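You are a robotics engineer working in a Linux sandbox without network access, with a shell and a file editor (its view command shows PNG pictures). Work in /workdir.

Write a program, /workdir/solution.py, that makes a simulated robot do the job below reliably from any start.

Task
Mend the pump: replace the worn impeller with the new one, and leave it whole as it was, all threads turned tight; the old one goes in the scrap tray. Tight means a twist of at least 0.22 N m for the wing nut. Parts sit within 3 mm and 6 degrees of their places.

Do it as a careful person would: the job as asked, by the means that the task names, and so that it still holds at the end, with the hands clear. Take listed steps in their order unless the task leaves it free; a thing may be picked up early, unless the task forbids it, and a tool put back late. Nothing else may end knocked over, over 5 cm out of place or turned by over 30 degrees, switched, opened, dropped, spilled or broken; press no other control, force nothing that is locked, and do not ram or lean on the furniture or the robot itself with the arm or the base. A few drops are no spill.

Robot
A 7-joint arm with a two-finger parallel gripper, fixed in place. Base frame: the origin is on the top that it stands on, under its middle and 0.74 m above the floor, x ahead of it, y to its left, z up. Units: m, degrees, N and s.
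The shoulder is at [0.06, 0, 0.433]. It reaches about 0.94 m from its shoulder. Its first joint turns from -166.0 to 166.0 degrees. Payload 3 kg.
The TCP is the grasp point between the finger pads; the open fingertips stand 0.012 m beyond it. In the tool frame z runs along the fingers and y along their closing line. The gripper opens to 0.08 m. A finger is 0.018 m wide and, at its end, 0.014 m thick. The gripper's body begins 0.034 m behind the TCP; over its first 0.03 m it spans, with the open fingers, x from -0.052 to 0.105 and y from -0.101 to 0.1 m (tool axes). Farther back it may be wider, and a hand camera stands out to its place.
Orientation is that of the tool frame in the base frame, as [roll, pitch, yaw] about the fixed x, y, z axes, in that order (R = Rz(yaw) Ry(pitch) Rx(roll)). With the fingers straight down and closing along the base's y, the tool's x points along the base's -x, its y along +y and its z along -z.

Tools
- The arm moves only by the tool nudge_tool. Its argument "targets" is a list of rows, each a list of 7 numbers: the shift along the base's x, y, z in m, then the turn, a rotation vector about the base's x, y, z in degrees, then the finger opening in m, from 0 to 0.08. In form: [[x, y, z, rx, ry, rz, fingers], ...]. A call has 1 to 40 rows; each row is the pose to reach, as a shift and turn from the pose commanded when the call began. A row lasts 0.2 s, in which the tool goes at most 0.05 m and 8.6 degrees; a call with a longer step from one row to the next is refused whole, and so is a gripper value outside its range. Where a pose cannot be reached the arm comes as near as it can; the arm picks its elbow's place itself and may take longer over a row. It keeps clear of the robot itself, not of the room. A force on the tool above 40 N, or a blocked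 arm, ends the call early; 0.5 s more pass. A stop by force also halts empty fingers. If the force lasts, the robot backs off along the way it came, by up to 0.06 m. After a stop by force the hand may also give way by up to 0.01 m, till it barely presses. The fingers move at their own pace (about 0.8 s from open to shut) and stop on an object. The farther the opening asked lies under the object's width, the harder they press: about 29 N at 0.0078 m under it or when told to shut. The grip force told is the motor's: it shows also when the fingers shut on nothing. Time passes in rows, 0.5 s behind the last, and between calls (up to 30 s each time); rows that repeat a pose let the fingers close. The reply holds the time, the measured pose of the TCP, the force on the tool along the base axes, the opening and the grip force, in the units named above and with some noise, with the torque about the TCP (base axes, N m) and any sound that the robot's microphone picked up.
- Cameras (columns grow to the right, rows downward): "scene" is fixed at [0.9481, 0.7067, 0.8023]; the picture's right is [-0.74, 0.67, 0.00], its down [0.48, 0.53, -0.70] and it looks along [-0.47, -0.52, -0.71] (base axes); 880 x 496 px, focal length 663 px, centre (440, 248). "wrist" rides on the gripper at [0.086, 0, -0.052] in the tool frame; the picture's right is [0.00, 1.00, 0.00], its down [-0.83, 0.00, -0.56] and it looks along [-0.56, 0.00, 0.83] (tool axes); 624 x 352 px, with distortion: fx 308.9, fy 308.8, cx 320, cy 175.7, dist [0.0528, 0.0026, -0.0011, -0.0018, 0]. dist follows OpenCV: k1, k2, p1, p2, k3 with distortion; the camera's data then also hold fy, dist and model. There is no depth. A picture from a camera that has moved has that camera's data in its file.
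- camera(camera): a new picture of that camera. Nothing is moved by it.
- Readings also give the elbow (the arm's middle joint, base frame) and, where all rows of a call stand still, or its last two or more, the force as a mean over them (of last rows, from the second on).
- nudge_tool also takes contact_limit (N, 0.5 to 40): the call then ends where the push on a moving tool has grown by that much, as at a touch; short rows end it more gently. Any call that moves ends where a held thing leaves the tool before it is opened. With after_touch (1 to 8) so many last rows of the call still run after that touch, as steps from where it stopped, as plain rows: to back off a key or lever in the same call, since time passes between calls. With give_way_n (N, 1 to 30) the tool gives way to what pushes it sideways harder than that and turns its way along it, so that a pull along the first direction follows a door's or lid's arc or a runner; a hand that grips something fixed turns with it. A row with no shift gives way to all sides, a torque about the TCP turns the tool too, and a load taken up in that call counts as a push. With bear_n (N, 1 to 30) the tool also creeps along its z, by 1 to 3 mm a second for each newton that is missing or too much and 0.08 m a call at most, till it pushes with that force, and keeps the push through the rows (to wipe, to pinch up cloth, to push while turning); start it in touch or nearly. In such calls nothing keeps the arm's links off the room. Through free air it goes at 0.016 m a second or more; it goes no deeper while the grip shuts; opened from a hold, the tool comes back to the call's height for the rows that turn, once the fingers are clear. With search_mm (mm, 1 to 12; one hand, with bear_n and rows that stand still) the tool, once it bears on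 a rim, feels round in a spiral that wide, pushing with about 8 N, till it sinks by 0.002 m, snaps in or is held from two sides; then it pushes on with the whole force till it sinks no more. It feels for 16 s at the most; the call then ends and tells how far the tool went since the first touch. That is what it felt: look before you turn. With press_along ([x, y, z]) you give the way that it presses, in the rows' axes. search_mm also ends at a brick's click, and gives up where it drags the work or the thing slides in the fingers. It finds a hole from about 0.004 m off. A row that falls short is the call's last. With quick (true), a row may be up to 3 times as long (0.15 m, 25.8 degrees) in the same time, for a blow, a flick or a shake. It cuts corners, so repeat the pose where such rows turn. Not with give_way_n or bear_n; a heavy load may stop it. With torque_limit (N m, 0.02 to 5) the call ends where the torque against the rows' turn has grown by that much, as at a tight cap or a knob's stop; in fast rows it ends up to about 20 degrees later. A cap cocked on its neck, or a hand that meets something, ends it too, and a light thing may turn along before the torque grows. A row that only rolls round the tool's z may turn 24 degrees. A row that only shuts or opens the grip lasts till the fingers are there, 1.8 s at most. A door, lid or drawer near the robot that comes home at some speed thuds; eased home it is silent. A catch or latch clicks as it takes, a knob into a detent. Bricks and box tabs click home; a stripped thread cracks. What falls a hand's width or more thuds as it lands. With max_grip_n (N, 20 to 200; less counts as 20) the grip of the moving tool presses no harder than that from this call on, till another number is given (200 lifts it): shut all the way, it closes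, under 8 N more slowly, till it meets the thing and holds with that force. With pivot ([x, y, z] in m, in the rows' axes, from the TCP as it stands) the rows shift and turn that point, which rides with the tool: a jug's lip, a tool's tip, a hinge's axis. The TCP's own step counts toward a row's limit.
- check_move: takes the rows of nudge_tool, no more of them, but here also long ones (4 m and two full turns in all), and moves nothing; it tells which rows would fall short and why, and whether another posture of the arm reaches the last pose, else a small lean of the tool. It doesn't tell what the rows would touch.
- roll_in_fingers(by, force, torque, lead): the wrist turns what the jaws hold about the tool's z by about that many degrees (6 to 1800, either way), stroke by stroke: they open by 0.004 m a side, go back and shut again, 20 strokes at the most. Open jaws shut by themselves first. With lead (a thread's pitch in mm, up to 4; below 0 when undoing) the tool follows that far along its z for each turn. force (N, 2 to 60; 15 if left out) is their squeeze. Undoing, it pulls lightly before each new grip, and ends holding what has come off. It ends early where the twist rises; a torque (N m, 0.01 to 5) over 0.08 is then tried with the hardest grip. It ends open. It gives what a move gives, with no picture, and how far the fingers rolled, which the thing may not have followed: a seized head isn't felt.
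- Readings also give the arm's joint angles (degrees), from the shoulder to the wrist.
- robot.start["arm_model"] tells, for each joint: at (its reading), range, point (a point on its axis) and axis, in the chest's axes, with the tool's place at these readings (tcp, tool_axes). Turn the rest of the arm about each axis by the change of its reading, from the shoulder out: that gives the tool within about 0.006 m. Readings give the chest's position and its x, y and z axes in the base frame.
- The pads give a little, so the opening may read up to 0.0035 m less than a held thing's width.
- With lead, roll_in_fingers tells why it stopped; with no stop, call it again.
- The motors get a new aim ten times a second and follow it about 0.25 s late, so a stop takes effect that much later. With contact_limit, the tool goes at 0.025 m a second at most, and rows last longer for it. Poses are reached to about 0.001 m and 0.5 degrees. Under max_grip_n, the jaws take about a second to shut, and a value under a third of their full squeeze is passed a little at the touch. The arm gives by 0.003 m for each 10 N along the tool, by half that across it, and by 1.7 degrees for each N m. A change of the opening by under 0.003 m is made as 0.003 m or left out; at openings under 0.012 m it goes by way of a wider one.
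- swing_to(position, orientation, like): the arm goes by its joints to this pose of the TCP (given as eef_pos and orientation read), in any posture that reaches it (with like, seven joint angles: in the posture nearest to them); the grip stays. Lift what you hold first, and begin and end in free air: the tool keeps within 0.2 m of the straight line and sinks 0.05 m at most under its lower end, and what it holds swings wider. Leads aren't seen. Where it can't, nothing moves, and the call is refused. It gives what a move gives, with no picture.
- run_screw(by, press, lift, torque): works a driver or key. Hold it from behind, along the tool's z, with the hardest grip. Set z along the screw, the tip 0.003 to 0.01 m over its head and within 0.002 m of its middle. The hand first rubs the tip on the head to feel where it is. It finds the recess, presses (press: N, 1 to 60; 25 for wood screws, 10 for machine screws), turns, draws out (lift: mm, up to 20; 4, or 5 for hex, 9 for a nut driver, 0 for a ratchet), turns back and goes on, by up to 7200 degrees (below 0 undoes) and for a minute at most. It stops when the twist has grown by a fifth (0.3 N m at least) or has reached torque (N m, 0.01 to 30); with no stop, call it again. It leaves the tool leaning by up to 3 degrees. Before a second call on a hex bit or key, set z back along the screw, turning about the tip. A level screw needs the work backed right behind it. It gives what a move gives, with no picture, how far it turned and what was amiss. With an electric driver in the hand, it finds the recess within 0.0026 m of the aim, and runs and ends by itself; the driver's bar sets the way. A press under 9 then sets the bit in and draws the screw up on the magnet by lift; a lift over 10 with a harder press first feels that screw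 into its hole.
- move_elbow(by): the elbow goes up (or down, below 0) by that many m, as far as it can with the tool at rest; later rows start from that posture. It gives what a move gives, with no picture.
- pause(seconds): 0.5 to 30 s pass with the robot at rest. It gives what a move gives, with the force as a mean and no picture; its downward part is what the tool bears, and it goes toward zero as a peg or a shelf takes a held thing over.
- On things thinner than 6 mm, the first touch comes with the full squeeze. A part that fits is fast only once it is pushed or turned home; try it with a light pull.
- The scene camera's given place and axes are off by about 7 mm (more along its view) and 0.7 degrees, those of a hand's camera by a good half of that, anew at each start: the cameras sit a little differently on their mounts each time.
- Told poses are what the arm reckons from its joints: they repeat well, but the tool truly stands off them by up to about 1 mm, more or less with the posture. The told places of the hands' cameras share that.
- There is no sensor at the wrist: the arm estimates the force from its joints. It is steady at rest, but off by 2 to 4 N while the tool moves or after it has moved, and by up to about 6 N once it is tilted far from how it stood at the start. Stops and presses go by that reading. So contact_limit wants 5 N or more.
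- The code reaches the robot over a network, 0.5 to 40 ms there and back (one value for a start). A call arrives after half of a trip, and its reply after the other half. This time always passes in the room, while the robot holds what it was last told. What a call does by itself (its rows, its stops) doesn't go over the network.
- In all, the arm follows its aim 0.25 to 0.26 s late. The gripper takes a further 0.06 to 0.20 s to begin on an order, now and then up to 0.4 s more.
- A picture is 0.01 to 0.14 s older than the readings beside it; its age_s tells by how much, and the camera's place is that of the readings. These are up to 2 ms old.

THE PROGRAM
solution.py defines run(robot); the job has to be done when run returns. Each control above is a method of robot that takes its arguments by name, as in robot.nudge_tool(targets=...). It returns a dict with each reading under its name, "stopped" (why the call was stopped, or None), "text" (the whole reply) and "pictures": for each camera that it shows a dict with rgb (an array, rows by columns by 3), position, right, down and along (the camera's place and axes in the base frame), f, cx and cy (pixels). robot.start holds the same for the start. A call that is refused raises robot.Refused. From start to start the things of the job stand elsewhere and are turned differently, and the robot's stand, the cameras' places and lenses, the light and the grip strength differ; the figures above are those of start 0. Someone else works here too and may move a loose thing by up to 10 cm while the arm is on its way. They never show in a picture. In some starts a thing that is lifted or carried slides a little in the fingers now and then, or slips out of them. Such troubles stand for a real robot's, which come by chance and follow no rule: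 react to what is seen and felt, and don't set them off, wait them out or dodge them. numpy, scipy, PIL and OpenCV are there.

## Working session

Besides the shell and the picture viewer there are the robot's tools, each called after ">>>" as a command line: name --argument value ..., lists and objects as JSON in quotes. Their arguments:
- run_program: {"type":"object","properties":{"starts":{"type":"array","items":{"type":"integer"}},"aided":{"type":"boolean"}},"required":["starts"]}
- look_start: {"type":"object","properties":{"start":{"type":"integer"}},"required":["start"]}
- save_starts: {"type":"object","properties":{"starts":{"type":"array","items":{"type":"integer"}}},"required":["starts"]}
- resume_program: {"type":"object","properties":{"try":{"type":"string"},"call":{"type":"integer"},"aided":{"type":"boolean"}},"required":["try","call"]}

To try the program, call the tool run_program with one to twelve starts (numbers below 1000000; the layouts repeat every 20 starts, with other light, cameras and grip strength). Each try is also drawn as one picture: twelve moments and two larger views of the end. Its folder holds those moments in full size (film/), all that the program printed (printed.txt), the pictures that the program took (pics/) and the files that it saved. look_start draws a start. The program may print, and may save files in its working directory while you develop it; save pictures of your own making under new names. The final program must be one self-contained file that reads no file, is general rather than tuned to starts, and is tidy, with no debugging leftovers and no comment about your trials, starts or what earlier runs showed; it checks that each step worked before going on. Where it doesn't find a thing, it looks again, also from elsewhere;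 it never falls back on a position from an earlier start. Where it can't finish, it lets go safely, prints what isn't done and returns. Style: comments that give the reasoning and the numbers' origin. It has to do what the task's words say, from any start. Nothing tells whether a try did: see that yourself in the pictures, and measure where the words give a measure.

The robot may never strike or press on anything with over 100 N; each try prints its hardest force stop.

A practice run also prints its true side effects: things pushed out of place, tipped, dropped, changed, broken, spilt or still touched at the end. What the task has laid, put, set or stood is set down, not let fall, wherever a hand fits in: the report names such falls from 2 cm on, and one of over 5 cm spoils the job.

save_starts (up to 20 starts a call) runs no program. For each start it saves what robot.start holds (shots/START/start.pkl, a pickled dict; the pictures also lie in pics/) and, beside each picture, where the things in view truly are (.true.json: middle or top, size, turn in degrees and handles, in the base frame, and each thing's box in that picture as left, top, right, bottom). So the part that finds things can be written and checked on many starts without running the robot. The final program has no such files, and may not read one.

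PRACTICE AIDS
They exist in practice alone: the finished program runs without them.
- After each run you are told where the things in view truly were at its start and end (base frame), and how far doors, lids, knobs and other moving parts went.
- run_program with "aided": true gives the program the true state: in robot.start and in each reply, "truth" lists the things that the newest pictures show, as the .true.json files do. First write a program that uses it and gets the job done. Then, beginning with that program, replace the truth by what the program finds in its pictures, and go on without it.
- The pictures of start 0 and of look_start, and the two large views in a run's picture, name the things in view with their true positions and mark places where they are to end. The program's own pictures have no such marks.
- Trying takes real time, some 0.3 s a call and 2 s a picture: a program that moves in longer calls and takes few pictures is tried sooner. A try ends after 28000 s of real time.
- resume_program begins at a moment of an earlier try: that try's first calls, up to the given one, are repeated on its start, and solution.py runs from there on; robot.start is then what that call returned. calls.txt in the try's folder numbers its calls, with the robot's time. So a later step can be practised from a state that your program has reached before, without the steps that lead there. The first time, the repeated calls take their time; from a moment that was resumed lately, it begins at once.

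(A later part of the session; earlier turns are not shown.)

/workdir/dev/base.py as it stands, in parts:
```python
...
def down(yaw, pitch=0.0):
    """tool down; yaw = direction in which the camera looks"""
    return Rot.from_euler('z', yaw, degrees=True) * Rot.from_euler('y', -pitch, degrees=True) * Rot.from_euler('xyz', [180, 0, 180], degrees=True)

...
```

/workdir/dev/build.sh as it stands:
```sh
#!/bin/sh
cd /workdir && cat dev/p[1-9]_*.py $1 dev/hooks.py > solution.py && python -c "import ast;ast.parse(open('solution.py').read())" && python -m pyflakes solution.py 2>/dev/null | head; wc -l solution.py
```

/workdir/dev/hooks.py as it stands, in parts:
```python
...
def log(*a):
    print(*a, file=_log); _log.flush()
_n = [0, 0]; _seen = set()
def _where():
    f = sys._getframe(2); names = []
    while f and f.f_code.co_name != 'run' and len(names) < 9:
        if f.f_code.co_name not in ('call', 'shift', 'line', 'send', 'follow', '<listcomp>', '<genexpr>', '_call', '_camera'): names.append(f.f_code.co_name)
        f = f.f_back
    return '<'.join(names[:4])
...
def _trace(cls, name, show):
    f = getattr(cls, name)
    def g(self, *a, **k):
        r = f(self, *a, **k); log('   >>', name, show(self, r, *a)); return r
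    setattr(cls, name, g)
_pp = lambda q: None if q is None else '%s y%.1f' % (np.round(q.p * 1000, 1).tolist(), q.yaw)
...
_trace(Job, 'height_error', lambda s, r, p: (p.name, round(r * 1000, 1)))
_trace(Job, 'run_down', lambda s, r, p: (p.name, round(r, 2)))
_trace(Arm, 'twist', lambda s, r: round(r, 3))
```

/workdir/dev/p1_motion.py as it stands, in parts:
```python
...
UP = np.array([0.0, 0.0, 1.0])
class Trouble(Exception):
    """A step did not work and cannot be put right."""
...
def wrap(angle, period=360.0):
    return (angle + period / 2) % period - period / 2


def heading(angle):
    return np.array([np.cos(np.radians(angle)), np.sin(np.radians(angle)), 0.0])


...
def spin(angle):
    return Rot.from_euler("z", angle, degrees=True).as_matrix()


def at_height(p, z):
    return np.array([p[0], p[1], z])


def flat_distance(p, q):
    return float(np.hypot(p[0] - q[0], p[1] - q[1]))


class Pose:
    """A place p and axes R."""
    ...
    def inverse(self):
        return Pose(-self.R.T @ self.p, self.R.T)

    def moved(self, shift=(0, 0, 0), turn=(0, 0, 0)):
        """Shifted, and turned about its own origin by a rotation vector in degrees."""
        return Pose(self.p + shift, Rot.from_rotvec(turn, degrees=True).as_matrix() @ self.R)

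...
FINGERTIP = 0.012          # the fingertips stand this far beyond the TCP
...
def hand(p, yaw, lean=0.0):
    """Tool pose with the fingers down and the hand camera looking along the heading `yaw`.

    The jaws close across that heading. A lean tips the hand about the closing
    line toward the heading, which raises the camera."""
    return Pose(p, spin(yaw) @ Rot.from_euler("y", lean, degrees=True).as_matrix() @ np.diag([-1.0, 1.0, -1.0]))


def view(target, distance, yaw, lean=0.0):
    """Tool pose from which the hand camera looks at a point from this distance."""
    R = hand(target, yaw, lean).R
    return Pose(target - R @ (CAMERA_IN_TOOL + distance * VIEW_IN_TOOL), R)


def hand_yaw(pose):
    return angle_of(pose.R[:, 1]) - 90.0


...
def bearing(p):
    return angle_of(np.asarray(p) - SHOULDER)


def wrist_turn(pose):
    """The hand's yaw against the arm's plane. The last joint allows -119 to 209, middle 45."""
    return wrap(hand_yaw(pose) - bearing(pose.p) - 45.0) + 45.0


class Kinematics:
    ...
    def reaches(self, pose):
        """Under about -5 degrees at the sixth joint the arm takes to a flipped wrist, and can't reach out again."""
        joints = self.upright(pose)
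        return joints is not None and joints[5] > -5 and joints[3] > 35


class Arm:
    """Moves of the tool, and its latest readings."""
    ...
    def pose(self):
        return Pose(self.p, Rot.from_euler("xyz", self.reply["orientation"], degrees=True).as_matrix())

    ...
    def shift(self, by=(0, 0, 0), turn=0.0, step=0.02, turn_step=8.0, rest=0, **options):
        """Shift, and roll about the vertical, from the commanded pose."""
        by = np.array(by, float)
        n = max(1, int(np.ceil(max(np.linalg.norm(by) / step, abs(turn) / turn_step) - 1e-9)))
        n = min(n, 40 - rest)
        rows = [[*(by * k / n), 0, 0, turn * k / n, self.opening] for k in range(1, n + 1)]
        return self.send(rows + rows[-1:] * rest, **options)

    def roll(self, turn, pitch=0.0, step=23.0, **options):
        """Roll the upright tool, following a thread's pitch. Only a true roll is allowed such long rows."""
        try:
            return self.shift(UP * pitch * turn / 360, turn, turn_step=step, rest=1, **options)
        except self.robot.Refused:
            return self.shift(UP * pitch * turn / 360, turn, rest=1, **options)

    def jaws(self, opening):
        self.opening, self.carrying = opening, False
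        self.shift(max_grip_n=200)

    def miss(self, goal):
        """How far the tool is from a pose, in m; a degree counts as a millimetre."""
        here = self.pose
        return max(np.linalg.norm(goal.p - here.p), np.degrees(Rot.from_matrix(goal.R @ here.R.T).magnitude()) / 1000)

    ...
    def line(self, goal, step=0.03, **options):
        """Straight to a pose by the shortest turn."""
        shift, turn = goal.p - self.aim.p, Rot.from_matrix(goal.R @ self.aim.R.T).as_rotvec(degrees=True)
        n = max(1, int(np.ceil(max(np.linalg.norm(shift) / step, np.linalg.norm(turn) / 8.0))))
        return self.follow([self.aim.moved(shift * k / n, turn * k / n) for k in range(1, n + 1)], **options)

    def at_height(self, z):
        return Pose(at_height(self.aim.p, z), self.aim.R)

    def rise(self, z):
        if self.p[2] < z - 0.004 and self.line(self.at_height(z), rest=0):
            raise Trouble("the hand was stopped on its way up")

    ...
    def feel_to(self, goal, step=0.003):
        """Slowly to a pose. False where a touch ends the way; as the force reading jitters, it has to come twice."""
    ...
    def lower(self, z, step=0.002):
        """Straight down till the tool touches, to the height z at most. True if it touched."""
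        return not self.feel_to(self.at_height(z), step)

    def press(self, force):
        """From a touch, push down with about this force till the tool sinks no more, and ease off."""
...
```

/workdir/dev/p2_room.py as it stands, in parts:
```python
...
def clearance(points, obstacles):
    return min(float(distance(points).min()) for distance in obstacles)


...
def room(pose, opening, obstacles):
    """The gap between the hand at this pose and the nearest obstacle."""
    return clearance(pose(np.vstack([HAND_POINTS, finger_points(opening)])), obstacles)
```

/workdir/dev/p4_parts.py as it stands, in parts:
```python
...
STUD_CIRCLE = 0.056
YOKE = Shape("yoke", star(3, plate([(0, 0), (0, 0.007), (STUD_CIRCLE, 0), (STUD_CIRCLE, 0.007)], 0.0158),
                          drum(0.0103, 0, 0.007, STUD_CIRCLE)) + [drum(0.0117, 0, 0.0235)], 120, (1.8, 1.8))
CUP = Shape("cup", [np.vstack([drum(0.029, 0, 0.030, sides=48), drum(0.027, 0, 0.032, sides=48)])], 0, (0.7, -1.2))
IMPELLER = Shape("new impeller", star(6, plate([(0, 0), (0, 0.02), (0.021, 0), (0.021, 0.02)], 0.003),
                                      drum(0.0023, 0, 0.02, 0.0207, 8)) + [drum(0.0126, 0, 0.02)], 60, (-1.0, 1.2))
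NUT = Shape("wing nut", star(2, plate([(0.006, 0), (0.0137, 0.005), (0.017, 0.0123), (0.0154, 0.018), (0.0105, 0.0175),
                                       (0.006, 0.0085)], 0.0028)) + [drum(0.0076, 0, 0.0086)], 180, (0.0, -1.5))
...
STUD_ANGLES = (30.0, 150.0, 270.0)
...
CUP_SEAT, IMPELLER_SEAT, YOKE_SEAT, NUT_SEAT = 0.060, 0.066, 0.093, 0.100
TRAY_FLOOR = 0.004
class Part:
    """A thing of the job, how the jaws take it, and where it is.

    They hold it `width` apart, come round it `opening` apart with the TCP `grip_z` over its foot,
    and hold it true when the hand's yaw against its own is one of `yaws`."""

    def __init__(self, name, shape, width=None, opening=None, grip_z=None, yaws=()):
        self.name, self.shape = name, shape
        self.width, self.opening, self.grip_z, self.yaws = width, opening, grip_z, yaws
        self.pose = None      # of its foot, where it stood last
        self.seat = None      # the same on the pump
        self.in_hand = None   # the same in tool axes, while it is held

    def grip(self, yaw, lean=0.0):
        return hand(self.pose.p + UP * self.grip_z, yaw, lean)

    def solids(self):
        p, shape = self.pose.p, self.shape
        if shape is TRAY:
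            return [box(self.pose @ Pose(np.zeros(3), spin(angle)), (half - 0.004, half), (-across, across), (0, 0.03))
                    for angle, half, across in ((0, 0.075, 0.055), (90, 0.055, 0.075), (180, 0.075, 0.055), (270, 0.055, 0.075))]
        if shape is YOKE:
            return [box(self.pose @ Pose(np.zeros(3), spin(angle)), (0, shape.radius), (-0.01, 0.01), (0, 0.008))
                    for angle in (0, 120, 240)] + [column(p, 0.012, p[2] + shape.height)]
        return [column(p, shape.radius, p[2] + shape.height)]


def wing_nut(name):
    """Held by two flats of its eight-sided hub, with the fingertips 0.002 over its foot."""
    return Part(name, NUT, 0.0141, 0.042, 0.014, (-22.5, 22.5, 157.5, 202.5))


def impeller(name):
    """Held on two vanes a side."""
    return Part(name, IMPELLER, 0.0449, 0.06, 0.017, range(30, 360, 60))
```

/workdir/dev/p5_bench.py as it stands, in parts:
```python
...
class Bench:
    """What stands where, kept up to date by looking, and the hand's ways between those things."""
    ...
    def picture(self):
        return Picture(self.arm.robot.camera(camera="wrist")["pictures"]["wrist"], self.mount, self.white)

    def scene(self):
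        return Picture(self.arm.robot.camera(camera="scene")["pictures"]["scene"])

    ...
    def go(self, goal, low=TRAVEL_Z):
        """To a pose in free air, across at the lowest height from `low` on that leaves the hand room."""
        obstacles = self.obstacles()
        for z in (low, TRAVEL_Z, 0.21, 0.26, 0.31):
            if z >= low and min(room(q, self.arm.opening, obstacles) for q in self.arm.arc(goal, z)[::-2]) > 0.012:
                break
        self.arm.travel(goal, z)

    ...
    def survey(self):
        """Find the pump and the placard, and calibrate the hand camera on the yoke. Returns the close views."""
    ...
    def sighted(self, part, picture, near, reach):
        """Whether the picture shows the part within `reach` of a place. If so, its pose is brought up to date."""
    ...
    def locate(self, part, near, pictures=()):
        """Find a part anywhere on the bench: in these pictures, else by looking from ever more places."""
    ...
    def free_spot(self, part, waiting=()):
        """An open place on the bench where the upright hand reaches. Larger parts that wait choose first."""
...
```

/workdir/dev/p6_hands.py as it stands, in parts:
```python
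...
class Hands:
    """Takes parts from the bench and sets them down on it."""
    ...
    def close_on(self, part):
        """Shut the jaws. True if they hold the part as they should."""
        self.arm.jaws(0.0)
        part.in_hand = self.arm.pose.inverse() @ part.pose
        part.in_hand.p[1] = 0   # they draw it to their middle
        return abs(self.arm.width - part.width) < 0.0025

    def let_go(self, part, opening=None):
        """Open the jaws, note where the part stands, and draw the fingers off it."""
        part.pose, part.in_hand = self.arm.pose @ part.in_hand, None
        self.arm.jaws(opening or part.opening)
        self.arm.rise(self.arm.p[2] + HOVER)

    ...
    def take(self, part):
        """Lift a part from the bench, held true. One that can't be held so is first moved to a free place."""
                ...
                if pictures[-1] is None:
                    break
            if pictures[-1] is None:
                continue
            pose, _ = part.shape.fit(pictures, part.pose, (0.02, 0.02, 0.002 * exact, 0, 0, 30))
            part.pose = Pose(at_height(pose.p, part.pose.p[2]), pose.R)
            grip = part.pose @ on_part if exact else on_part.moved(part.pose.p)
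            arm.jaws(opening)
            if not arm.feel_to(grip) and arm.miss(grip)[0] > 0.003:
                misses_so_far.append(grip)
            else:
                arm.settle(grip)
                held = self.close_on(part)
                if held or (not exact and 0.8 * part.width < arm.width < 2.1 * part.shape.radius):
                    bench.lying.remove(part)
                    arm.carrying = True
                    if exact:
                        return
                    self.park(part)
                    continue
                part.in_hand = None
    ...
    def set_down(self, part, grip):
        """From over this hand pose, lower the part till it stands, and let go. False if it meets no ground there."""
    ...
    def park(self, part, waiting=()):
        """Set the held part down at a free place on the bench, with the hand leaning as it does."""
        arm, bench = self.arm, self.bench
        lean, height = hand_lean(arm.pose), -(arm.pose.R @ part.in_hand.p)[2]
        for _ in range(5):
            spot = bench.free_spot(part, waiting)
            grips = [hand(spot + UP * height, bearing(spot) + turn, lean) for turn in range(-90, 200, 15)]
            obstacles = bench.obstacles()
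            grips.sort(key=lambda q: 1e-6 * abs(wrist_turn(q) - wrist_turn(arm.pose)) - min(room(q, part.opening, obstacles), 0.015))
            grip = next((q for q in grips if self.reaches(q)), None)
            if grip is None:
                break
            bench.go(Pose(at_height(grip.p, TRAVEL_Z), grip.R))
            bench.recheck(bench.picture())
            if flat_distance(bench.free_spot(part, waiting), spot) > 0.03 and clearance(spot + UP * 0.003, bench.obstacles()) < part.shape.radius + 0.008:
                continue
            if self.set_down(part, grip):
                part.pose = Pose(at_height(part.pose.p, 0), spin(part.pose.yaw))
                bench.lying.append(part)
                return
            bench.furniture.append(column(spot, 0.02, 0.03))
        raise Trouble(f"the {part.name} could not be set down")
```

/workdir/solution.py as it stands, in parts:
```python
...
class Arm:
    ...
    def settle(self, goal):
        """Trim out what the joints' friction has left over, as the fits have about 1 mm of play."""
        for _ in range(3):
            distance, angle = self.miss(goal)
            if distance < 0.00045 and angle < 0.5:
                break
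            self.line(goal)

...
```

View /tmp/m1.png

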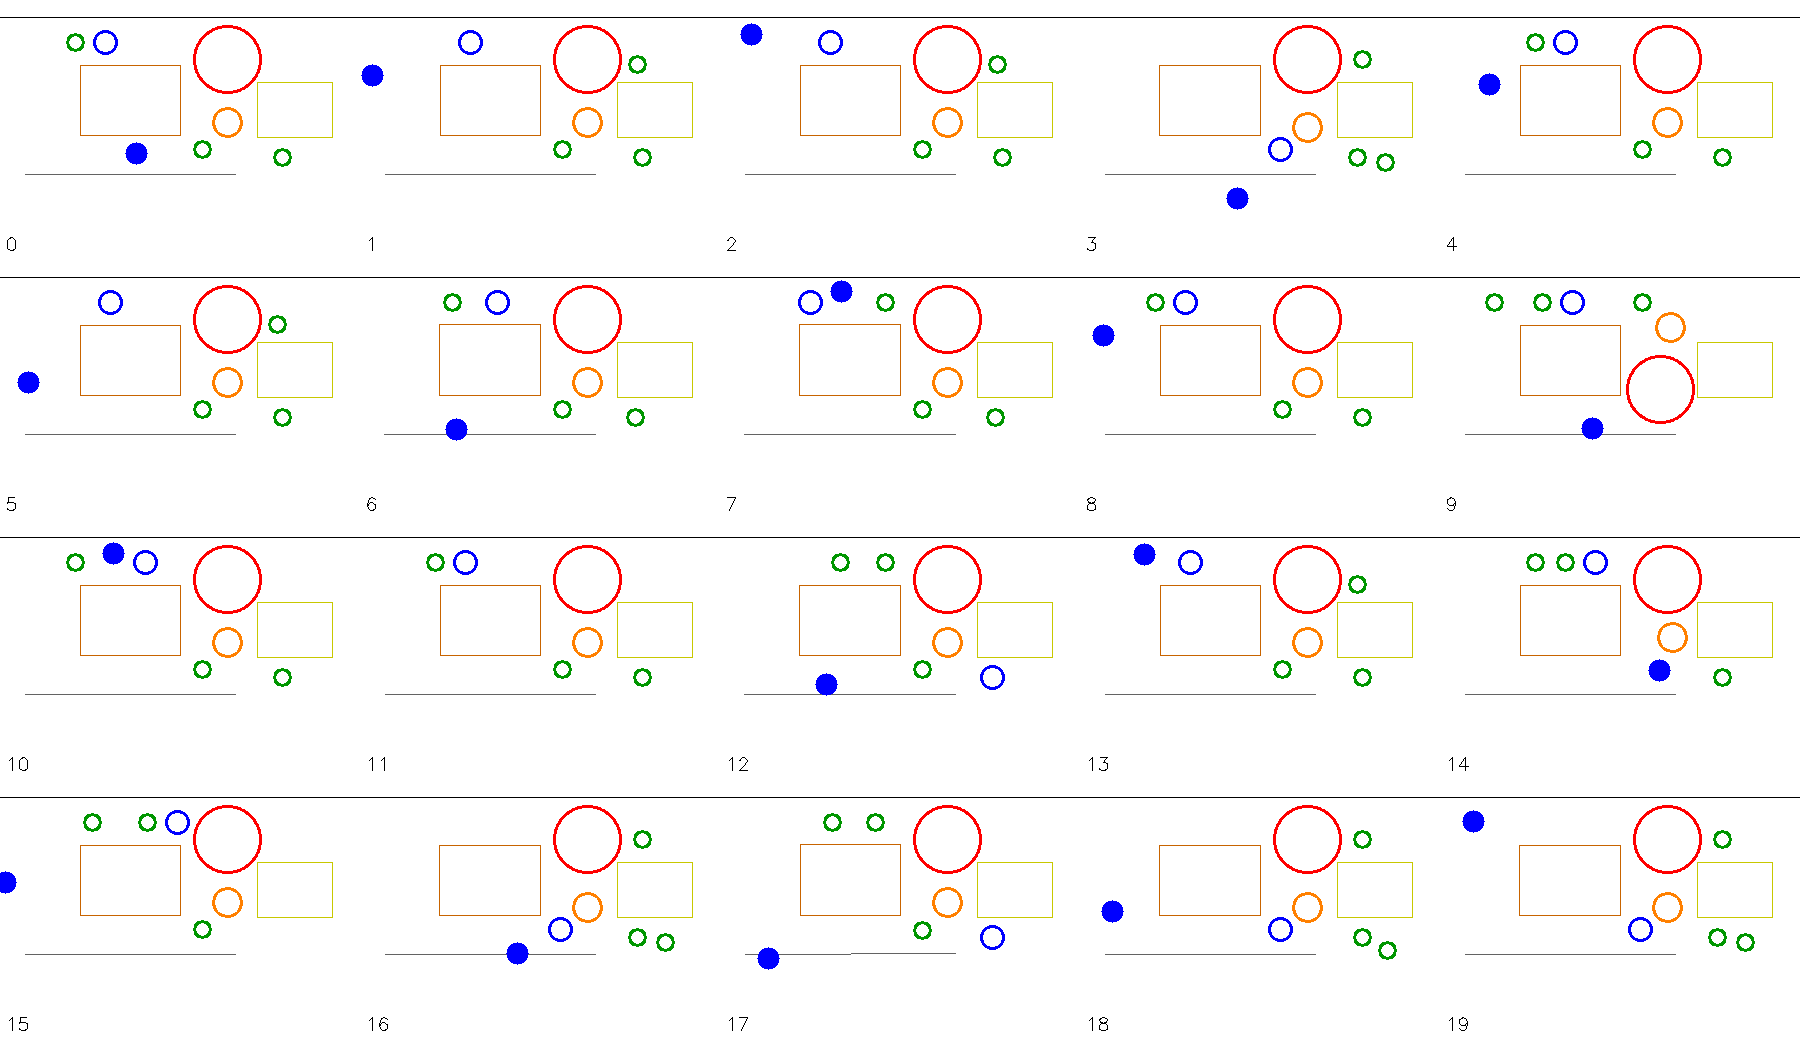

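```bash
cd /workdir/dev && python - <<'EOF'
s=open('p4_parts.py').read()
s=s.replace('''    They hold it `width` apart, come round it `opening` apart with the TCP `grip_z` over its foot,
    and hold it true when the hand's yaw against its own is one of `yaws`."""

    def __init__(self, name, shape, width=None, opening=None, grip_z=None, yaws=()):
        self.name, self.shape = name, shape
        self.width, self.opening, self.grip_z, self.yaws = width, opening, grip_z, yaws
''','''    They hold it `width` apart, come round it `opening` apart with the TCP `grip_z` over its foot,
    and hold it true when the hand's yaw against its own is one of `yaws`. It goes home under `push` (N)."""

    def __init__(self, name, shape, width=None, opening=None, grip_z=None, yaws=(), push=8):
        self.name, self.shape, self.push = name, shape, push
        self.width, self.opening, self.grip_z, self.yaws = width, opening, grip_z, yaws
''')
s=s.replace('''    """Held on two vanes a side."""
    return Part(name, IMPELLER, 0.0449, 0.06, 0.017, range(30, 360, 60))''','''    """Held on two vanes a side. It may be a push fit on the shaft."""
    return Part(name, IMPELLER, 0.0449, 0.06, 0.017, range(30, 360, 60), push=25)''')
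open('p4_parts.py','w').write(s)

s=open('p6_hands.py').read()
s=s.replace('''            if not arm.feel_to(grip) and arm.miss(grip)[0] > 0.003:
                misses_so_far.append(grip)
            else:
                arm.settle(grip)
''','''            if not arm.feel_to(grip) and arm.miss(grip) > 0.003:
                misses_so_far.append(grip)
            else:
''')
s=s.replace('''            if flat_distance(bench.free_spot(part, waiting), spot) > 0.03 and clearance(spot + UP * 0.003, bench.obstacles()) < part.shape.radius + 0.008:
                continue
''','''            if clearance(spot + UP * 0.003, bench.obstacles()) < min(gap, part.shape.radius + 0.015) - 0.004:
                continue   # something has been moved there meanwhile
''')
s=s.replace('''            obstacles = bench.obstacles()
            grips.sort(key=lambda q: 1e-6 * abs(wrist_turn(q) - wrist_turn(arm.pose)) - min(room(q, part.opening, obstacles), 0.015))
''','''            obstacles = bench.obstacles()
            gap = clearance(spot + UP * 0.003, obstacles)
            grips.sort(key=lambda q: 1e-6 * abs(wrist_turn(q) - wrist_turn(arm.pose))
                       - min(room(q, part.opening, obstacles), 0.015))
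''')
s=s.replace('''    def let_go(self, part, opening=None):
        """Open the jaws, note where the part stands, and draw the fingers off it."""
        part.pose, part.in_hand = self.arm.pose @ part.in_hand, None
        self.arm.jaws(opening or part.opening)
''','''    def holds_true(self, part):
        return abs(self.arm.width - part.width) < 0.0025

    def let_go(self, part):
        """Open the jaws, note where the part stands, and draw the fingers off it."""
        part.pose, part.in_hand = self.arm.pose @ part.in_hand, None
        self.arm.jaws(part.opening)
''')
s=s.replace('''        return abs(self.arm.width - part.width) < 0.0025

    def holds_true''','''        return self.holds_true(part)

    def holds_true''')
open('p6_hands.py','w').write(s)
EOF
cat > p7_job.py <<'EOF'


# ---------------------------------------------------------------- the job

PITCH = 0.001             # of the studs' thread
THREAD = 6 * 360.0        # degrees from its start to the seat
WINGS = 22.5              # the hub's flats lie this far from the wings
STROKE = (-45.0, 135.0)   # the half turn in the middle of the wrist's range
TIGHT = 0.55              # N m: the 0.22 that is asked, and three times the reading's scatter


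class Job:
    def __init__(self, robot):
        self.arm = Arm(robot)
        self.bench = Bench(self.arm)
        self.hands = Hands(self.arm, self.bench)
        self.nuts = [wing_nut(f"{place} wing nut") for place in ("first", "second", "third")]
        self.yoke = Part("yoke", YOKE, 0.0231, 0.044, 0.021, range(0, 360, 30))            # held by its knob
        self.cup = Part("cup", CUP, 0.0578, 0.075, 0.028, range(30, 360, 60), push=15)     # between the posts
        self.worn, self.new = impeller("worn impeller"), impeller("new impeller")

    def steps(self):
        def each(words, action, parts):
            return [(words.format(part.name), partial(self.despite_slips, action, part)) for part in parts]
        return ([("find the pump, the tray and the new impeller", self.look_round)]
                + each("take off the {}", self.take_off, [*self.nuts, self.yoke, self.cup])
                + each("put the {} in the scrap tray", self.scrap, [self.worn])
                + each("fit the {}", self.fit, [self.new, self.cup, self.yoke])
                + each("tighten the {}", self.do_up, self.nuts))

    def look_round(self):
        bench = self.bench
        above, close = bench.survey()
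        for part, seat, angle in ((self.cup, CUP_SEAT, 0), (self.yoke, YOKE_SEAT, STUD_ANGLES[0])):
            part.pose = part.seat = bench.pump @ Pose(UP * seat, spin(angle))
        for nut, angle in zip(self.nuts, STUD_ANGLES):
            nut.pose = nut.seat = NUT.turned(close, bench.pump @ Pose(STUD_CIRCLE * heading(angle) + UP * NUT_SEAT))
        pictures = [above[0], above[3], close[3], close[0], bench.scene()]
        bench.locate(bench.tray, bench.pump.p, pictures)
        bench.locate(self.new, bench.pump.p, pictures)

    def despite_slips(self, action, part):
        """Do a step. If the part slips out on the way, find it and go on from where it lies."""
        for _ in range(5):
            try:
                return action(part)
            except Slipped:
                self.find_again(part)
        raise Trouble(f"the {part.name} keeps slipping out of the fingers")

    def find_again(self, part):
        last, part.in_hand = self.arm.pose @ part.in_hand, None
        part.pose = Pose(at_height(last.p, 0), spin(last.yaw))
        self.arm.jaws(0.08)
        self.bench.locate(part, last.p)

    # -- taking apart

    def reach_for(self, part, grip):
        """Take hold of a part that sits on the pump."""
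        arm = self.arm
        arm.jaws(part.opening)
        self.bench.go(grip.moved(UP * 0.035))
        if not arm.feel_to(grip):
            raise Trouble(f"the fingers do not get round the {part.name}")
        if not self.hands.close_on(part):
            raise Trouble(f"the {part.name} is not between the fingers")

    def draw_off(self, part):
        """Draw the held part straight off its seat. Where it binds, it is rocked a little about its axis."""
        arm = self.arm
        clear = arm.aim.p[2] + 0.035
        arm.carrying = True
        for rock in (2, -4, 4, -2, 0):
            if not arm.line(arm.at_height(clear), 0.002, contact_limit=30):
                return
            arm.roll(rock)
        raise Trouble(f"the {part.name} does not come off")

    def lift_off(self, part):
        if part.shape is NUT:
            self.reach_for(part, part.grip(bearing(part.pose.p) + self.stroke_start(part.pose.p, part.pose.yaw, 1)))
            self.unscrew(part, 10)
        else:
            grips = [part.grip(part.pose.yaw + yaw) for yaw in part.yaws]
            self.reach_for(part, min(grips, key=lambda q: abs(wrist_turn(q) - 45)))
            self.draw_off(part)
        if part is self.yoke:
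            self.bench.clamped = False

    def pick_up(self, part):
        if part in self.bench.lying:
            self.hands.take(part)
        else:
            self.lift_off(part)

    def take_off(self, part):
        if part not in self.bench.lying:
            self.lift_off(part)
            self.hands.park(part, [q for q in (self.yoke, self.cup) if q is not part and q not in self.bench.lying])

    def scrap(self, worn):
        bench = self.bench
        if worn.pose is None:
            seat, pictures = bench.pump @ Pose(UP * IMPELLER_SEAT), []
            for turn, lean in ((0, 30), (60, 0)):
                bench.go(view(seat.p, 0.17, bearing(seat.p) + turn, lean))
                pictures.append(bench.picture())
            # The new one goes on the shaft's flats as the worn one comes off them.
            worn.pose = worn.seat = self.new.seat = IMPELLER.turned(pictures, seat)
        self.pick_up(worn)
        for _ in range(5):
            before = bench.tray.pose
            grip = self.grip_in_tray()
            bench.go(Pose(at_height(grip.p, 0.2), grip.R))
            if not bench.sighted(bench.tray, bench.picture(), before.p, 0.15):
                bench.locate(bench.tray, before.p)
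            elif flat_distance(before.p, bench.tray.pose.p) < 0.008:
                if self.hands.set_down(worn, grip):
                    return
                bench.locate(bench.tray, before.p)
        raise Trouble("the worn impeller could not be set down in the tray")

    def grip_in_tray(self):
        """The hand pose that stands the worn impeller in the tray, as upright as the arm's reach allows."""
        tray, obstacles = self.bench.tray.pose, self.bench.obstacles()
        places = sorted(((x, y) for x in (0, -0.02, 0.02, -0.035, 0.035) for y in (0, -0.015, 0.015)), key=np.linalg.norm)
        for lean in (0, 8, 16, 24, 32):
            for x, y in places:
                p = tray([x, y, TRAY_FLOOR + self.worn.grip_z])
                # Leaning with the camera inward, the fingers point away from the arm and reach further.
                for turn in (180, 150, 200) if lean else (0, 45, -45, 90, 180):
                    grip = hand(p, bearing(p) + turn, lean)
                    if room(grip, self.worn.opening, obstacles) > 0.006 and self.arm.kinematics.reaches(grip):
                        return grip
        raise Trouble("the scrap tray is out of reach")

    # -- the wing nuts

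    def stroke_start(self, p, wings, way):
        """The wrist's turn for the longest stroke this way (1 undoes). The hand takes the flats that lie ahead
        of the wings, so that if the hub slips the wings soon bear on the fingers."""
        return STROKE[way < 0] + way * ((way * (wings - bearing(p) - STROKE[way < 0]) + WINGS + 10) % 180 - 10)

    def regrip(self, nut, way, z):
        """Let go of the nut on its stud, turn back, and take it again with the TCP at this height."""
        arm = self.arm
        wings = (arm.pose @ nut.in_hand).yaw
        arm.jaws(nut.opening)
        arm.roll(self.stroke_start(arm.p, wings, way) - wrist_turn(arm.pose))
        grip = hand(at_height(nut.seat.p, z), arm.yaw)
        if np.linalg.norm(grip.p - arm.aim.p) > 0.0006:
            arm.line(grip)
        nut.pose = Pose(grip.p - UP * nut.grip_z, spin(arm.yaw - way * WINGS))
        if not self.hands.close_on(nut):
            raise Trouble(f"the {nut.name} is not between the fingers")

    def lifts(self):
        """Whether the held nut follows a light pull: 0.003 m is 10 N if it doesn't."""
        z = self.arm.p[2]
        self.arm.shift(UP * 0.003, rest=1)
        follows = self.arm.p[2] - z > 0.0017
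        self.arm.shift(-UP * 0.003, rest=1)
        return follows

    def unscrew(self, nut, first_try=0):
        """Turn the held nut, half a turn a stroke, till it comes off."""
        arm = self.arm
        for stroke in range(30):
            arm.roll(STROKE[1] - wrist_turn(arm.pose), PITCH)
            if stroke >= first_try and self.lifts():
                self.draw_off(nut)
                return
            self.regrip(nut, 1, min(arm.aim.p[2], nut.seat.p[2] + nut.grip_z + PITCH * THREAD / 360))
        raise Trouble(f"the {nut.name} does not come off")

    def start_thread(self, nut):
        """Put the held nut on its stud and turn it till the thread holds it. Returns the degrees turned, or 0."""
        arm = self.arm
        on_thread = nut.seat.p[2] + nut.grip_z + PITCH * THREAD / 360   # the stud's plain tip stands 0.005 higher
        over = hand(at_height(nut.seat.p, on_thread + 0.016), bearing(nut.seat.p) + 180)
        self.bench.go(over)
        for search in (False, True, True):
            if not self.hands.holds_true(nut) or not arm.lower(on_thread - 0.003):
                break
            if search or arm.p[2] > on_thread + 0.002:
                arm.shift(rest=2, bear_n=6, search_mm=3)
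            arm.shift(UP * (arm.p[2] - 0.0015 - arm.aim.p[2]))
            start = wrist_turn(arm.pose)
            arm.roll(STROKE[0] - start, PITCH, step=15, torque_limit=0.45)
            arm.shift(UP * (arm.p[2] - arm.aim.p[2]))
            if not self.lifts():
                arm.carrying = False
                return start - wrist_turn(arm.pose)
            arm.rise(over.p[2])
            arm.roll(wrist_turn(over) - wrist_turn(arm.pose))
            arm.line(over)
        arm.rise(over.p[2])
        return 0.0

    def tighten(self, most):
        """Turn on by `most` degrees in small steps, till the nut is tight. On its seat the hub first slips in the
        fingers; then the wings bear, at 0.2 N m a degree, and prise the jaws a little apart."""
        arm = self.arm
        end = wrist_turn(arm.aim) - most
        while wrist_turn(arm.aim) > end:
            arm.roll(-1.0 if arm.twist > 0.3 else -2.5, PITCH)
            if arm.twist > TIGHT and arm.width > self.nuts[0].width + 0.0005:
                return True
        return False

    def run_down(self, nut, turned):
        """Turn the started nut to its seat and tight. Returns all the degrees that it took."""
        arm = self.arm
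        for _ in range(30):
            self.regrip(nut, -1, nut.seat.p[2] + nut.grip_z + 0.0005)
            start = wrist_turn(arm.pose)
            # A stop by torque comes a quarter of a second late; so the last tenth of a turn is felt for.
            free = min(start - STROKE[0], THREAD - 36 - turned)
            stopped = free > 0 and arm.roll(-free, PITCH, step=23 if turned < 0.7 * THREAD else 12, torque_limit=0.45)
            tight = (stopped or free < start - STROKE[0]) and self.tighten(20 if stopped else wrist_turn(arm.pose) + 90)
            turned += start - wrist_turn(arm.pose)
            if tight:
                return turned
            if turned > 1.5 * THREAD:
                break
        raise Trouble(f"the {nut.name} does not get tight")

    def do_up(self, nut):
        for _ in range(4):
            self.hands.take(nut)
            turned = self.start_thread(nut)
            if turned:
                if self.run_down(nut, turned) > 0.8 * THREAD:
                    self.hands.let_go(nut)
                    return
                self.regrip(nut, 1, nut.seat.p[2] + nut.grip_z + 0.003)   # tight too early: it sits askew
                self.unscrew(nut)
            self.hands.park(nut)
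        raise Trouble(f"the {nut.name} does not run down its stud")

    # -- putting together

    def insert(self, part):
        """Lower the held part on to its seat. True if it went down."""
        arm = self.arm
        turns = sorted(np.arange(-180, 180, part.shape.period or 60), key=lambda turn: abs(wrap(turn)))
        grips = [part.seat.moved(turn=UP * turn) @ part.in_hand.inverse() for turn in turns]
        grips = [hand(q.p, hand_yaw(q)) for q in grips]
        grip = next(q for q in grips if -95 < wrist_turn(q) < 185)
        over = grip.moved(UP * 0.036)
        self.bench.go(over)
        # Caught on the studs or the shaft, it stands 0.018 too high or more. Less may be from sliding in the fingers.
        for turn in (0, 3, -3, 7, -7, 0):
            arm.lower(grip.p[2] - 0.003)
            if arm.p[2] > grip.p[2] + 0.002:
                arm.press(part.push)
            if arm.p[2] > grip.p[2] + 0.008:
                arm.shift(rest=2, bear_n=part.push, search_mm=3)
                arm.lower(grip.p[2] - 0.003)
            if arm.p[2] < grip.p[2] + 0.011:
                arm.press(part.push)
                return True
            arm.rise(over.p[2])
            arm.line(over.moved(turn=UP * turn))
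        return False

    def height_error(self, part):
        """Push the part home with the fingertips. Returns how far its top then stands over where it belongs."""
        arm = self.arm
        top = part.seat.p[2] + part.shape.height + FINGERTIP
        arm.jaws(0.016 if part is self.new else 0.0)   # on either side of the shaft
        arm.line(arm.at_height(top + 0.022))
        if not arm.lower(top + 0.004):
            arm.lower(top - 0.005, 0.001)   # bare fingertips meet it hard
        arm.press(part.push + 5)
        error = arm.p[2] - top
        arm.rise(top + 0.03)
        return error

    def fit(self, part):
        for _ in range(4):
            self.pick_up(part)
            if self.insert(part):
                self.hands.let_go(part)
                error = self.height_error(part)
                if abs(error) < 0.0025:
                    self.bench.clamped = part is self.yoke
                    return
                part.pose = Pose(part.seat.p + UP * max(error, 0), spin(part.pose.yaw))
                self.lift_off(part)
            self.hands.park(part)
        raise Trouble(f"the {part.name} does not go on to its seat")

    # -- the end

    def stand_back(self):
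        """Set down what is still carried, let go of what is fast, and take the hand away."""
        arm = self.arm
        for part in (*self.nuts, self.yoke, self.cup, self.worn, self.new):
            if part.in_hand is not None:
                if arm.carrying:
                    self.hands.park(part)
                else:
                    self.hands.let_go(part)
        arm.rise(0.25)


def run(robot):
    job = Job(robot)
    steps = job.steps()
    try:
        while steps:
            steps[0][1]()
            steps.pop(0)
        print("The pump is mended.")
    except (Trouble, robot.Refused) as trouble:
        print(f"Stopped: {trouble}. Not done: {'; '.join(name for name, _ in steps)}.")
    try:
        job.stand_back()
    except (Trouble, robot.Refused) as trouble:
        print(f"The hand could not be taken clear: {trouble}.")
EOF
python - <<'EOF'
s=open('/workdir/dev/hooks.py').read()
s=s.replace("_trace(Job, 'run_down', lambda s, r, p: (p.name, round(r, 2)))\n_trace(Arm, 'twist', lambda s, r: round(r, 3))\n","""_trace(Job, 'run_down', lambda s, r, p, t: (p.name, round(r / 360, 3), s.arm.twist, s.arm.width))
_trace(Job, 'find_again', lambda s, r, p: (p.name, _pp(p.pose)))
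_trace(Job, 'start_thread', lambda s, r, p: (p.name, round(r)))
_trace(Job, 'insert', lambda s, r, p: (p.name, r))
_trace(Hands, 'park', lambda s, r, p, *a: (p.name, _pp(p.pose)))
_arm = []
_init = Arm.__init__
def _ini(self, r): _init(self, r); _arm.append(self)
Arm.__init__ = _ini
_send = Arm.send
def _snd(self, rows, **o):
    try: r = _send(self, rows, **o)
    except Slipped: log('   >> SLIPPED'); raise
    _aims.write('%d %s %s\\n' % (_n[0], ' '.join('%.2f' % v for v in (self.p - self.aim.p) * 1000), 'S' if r else 'O' if o else 'F')); _aims.flush()
    return r
Arm.send = _snd
_aims = open('aims.txt', 'w')
""")
s=s.replace("'_call', '_camera')","'_call', '_camera', '_snd', 'g', 'despite_slips')")
open('/workdir/dev/hooks.py','w').write(s)
EOF
grep -n 'settle\|miss(.*)\[' p*.py; ./build.sh
```

```text
1414 solution.py
```

```bash
cd /workdir/dev && python - <<'EOF'
s=open('p7_job.py').read()
s=s.replace('''            if arm.twist > TIGHT and arm.width > self.nuts[0].width + 0.0005:
''','''            if arm.twist > TIGHT * (1.0 if arm.width > nut.width + 0.0005 else 1.4):
''').replace("def tighten(self, most):","def tighten(self, nut, most):").replace("self.tighten(20 if","self.tighten(nut, 20 if")
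open('p7_job.py','w').write(s)
EOF
./build.sh
```

```text
1414 solution.py
```

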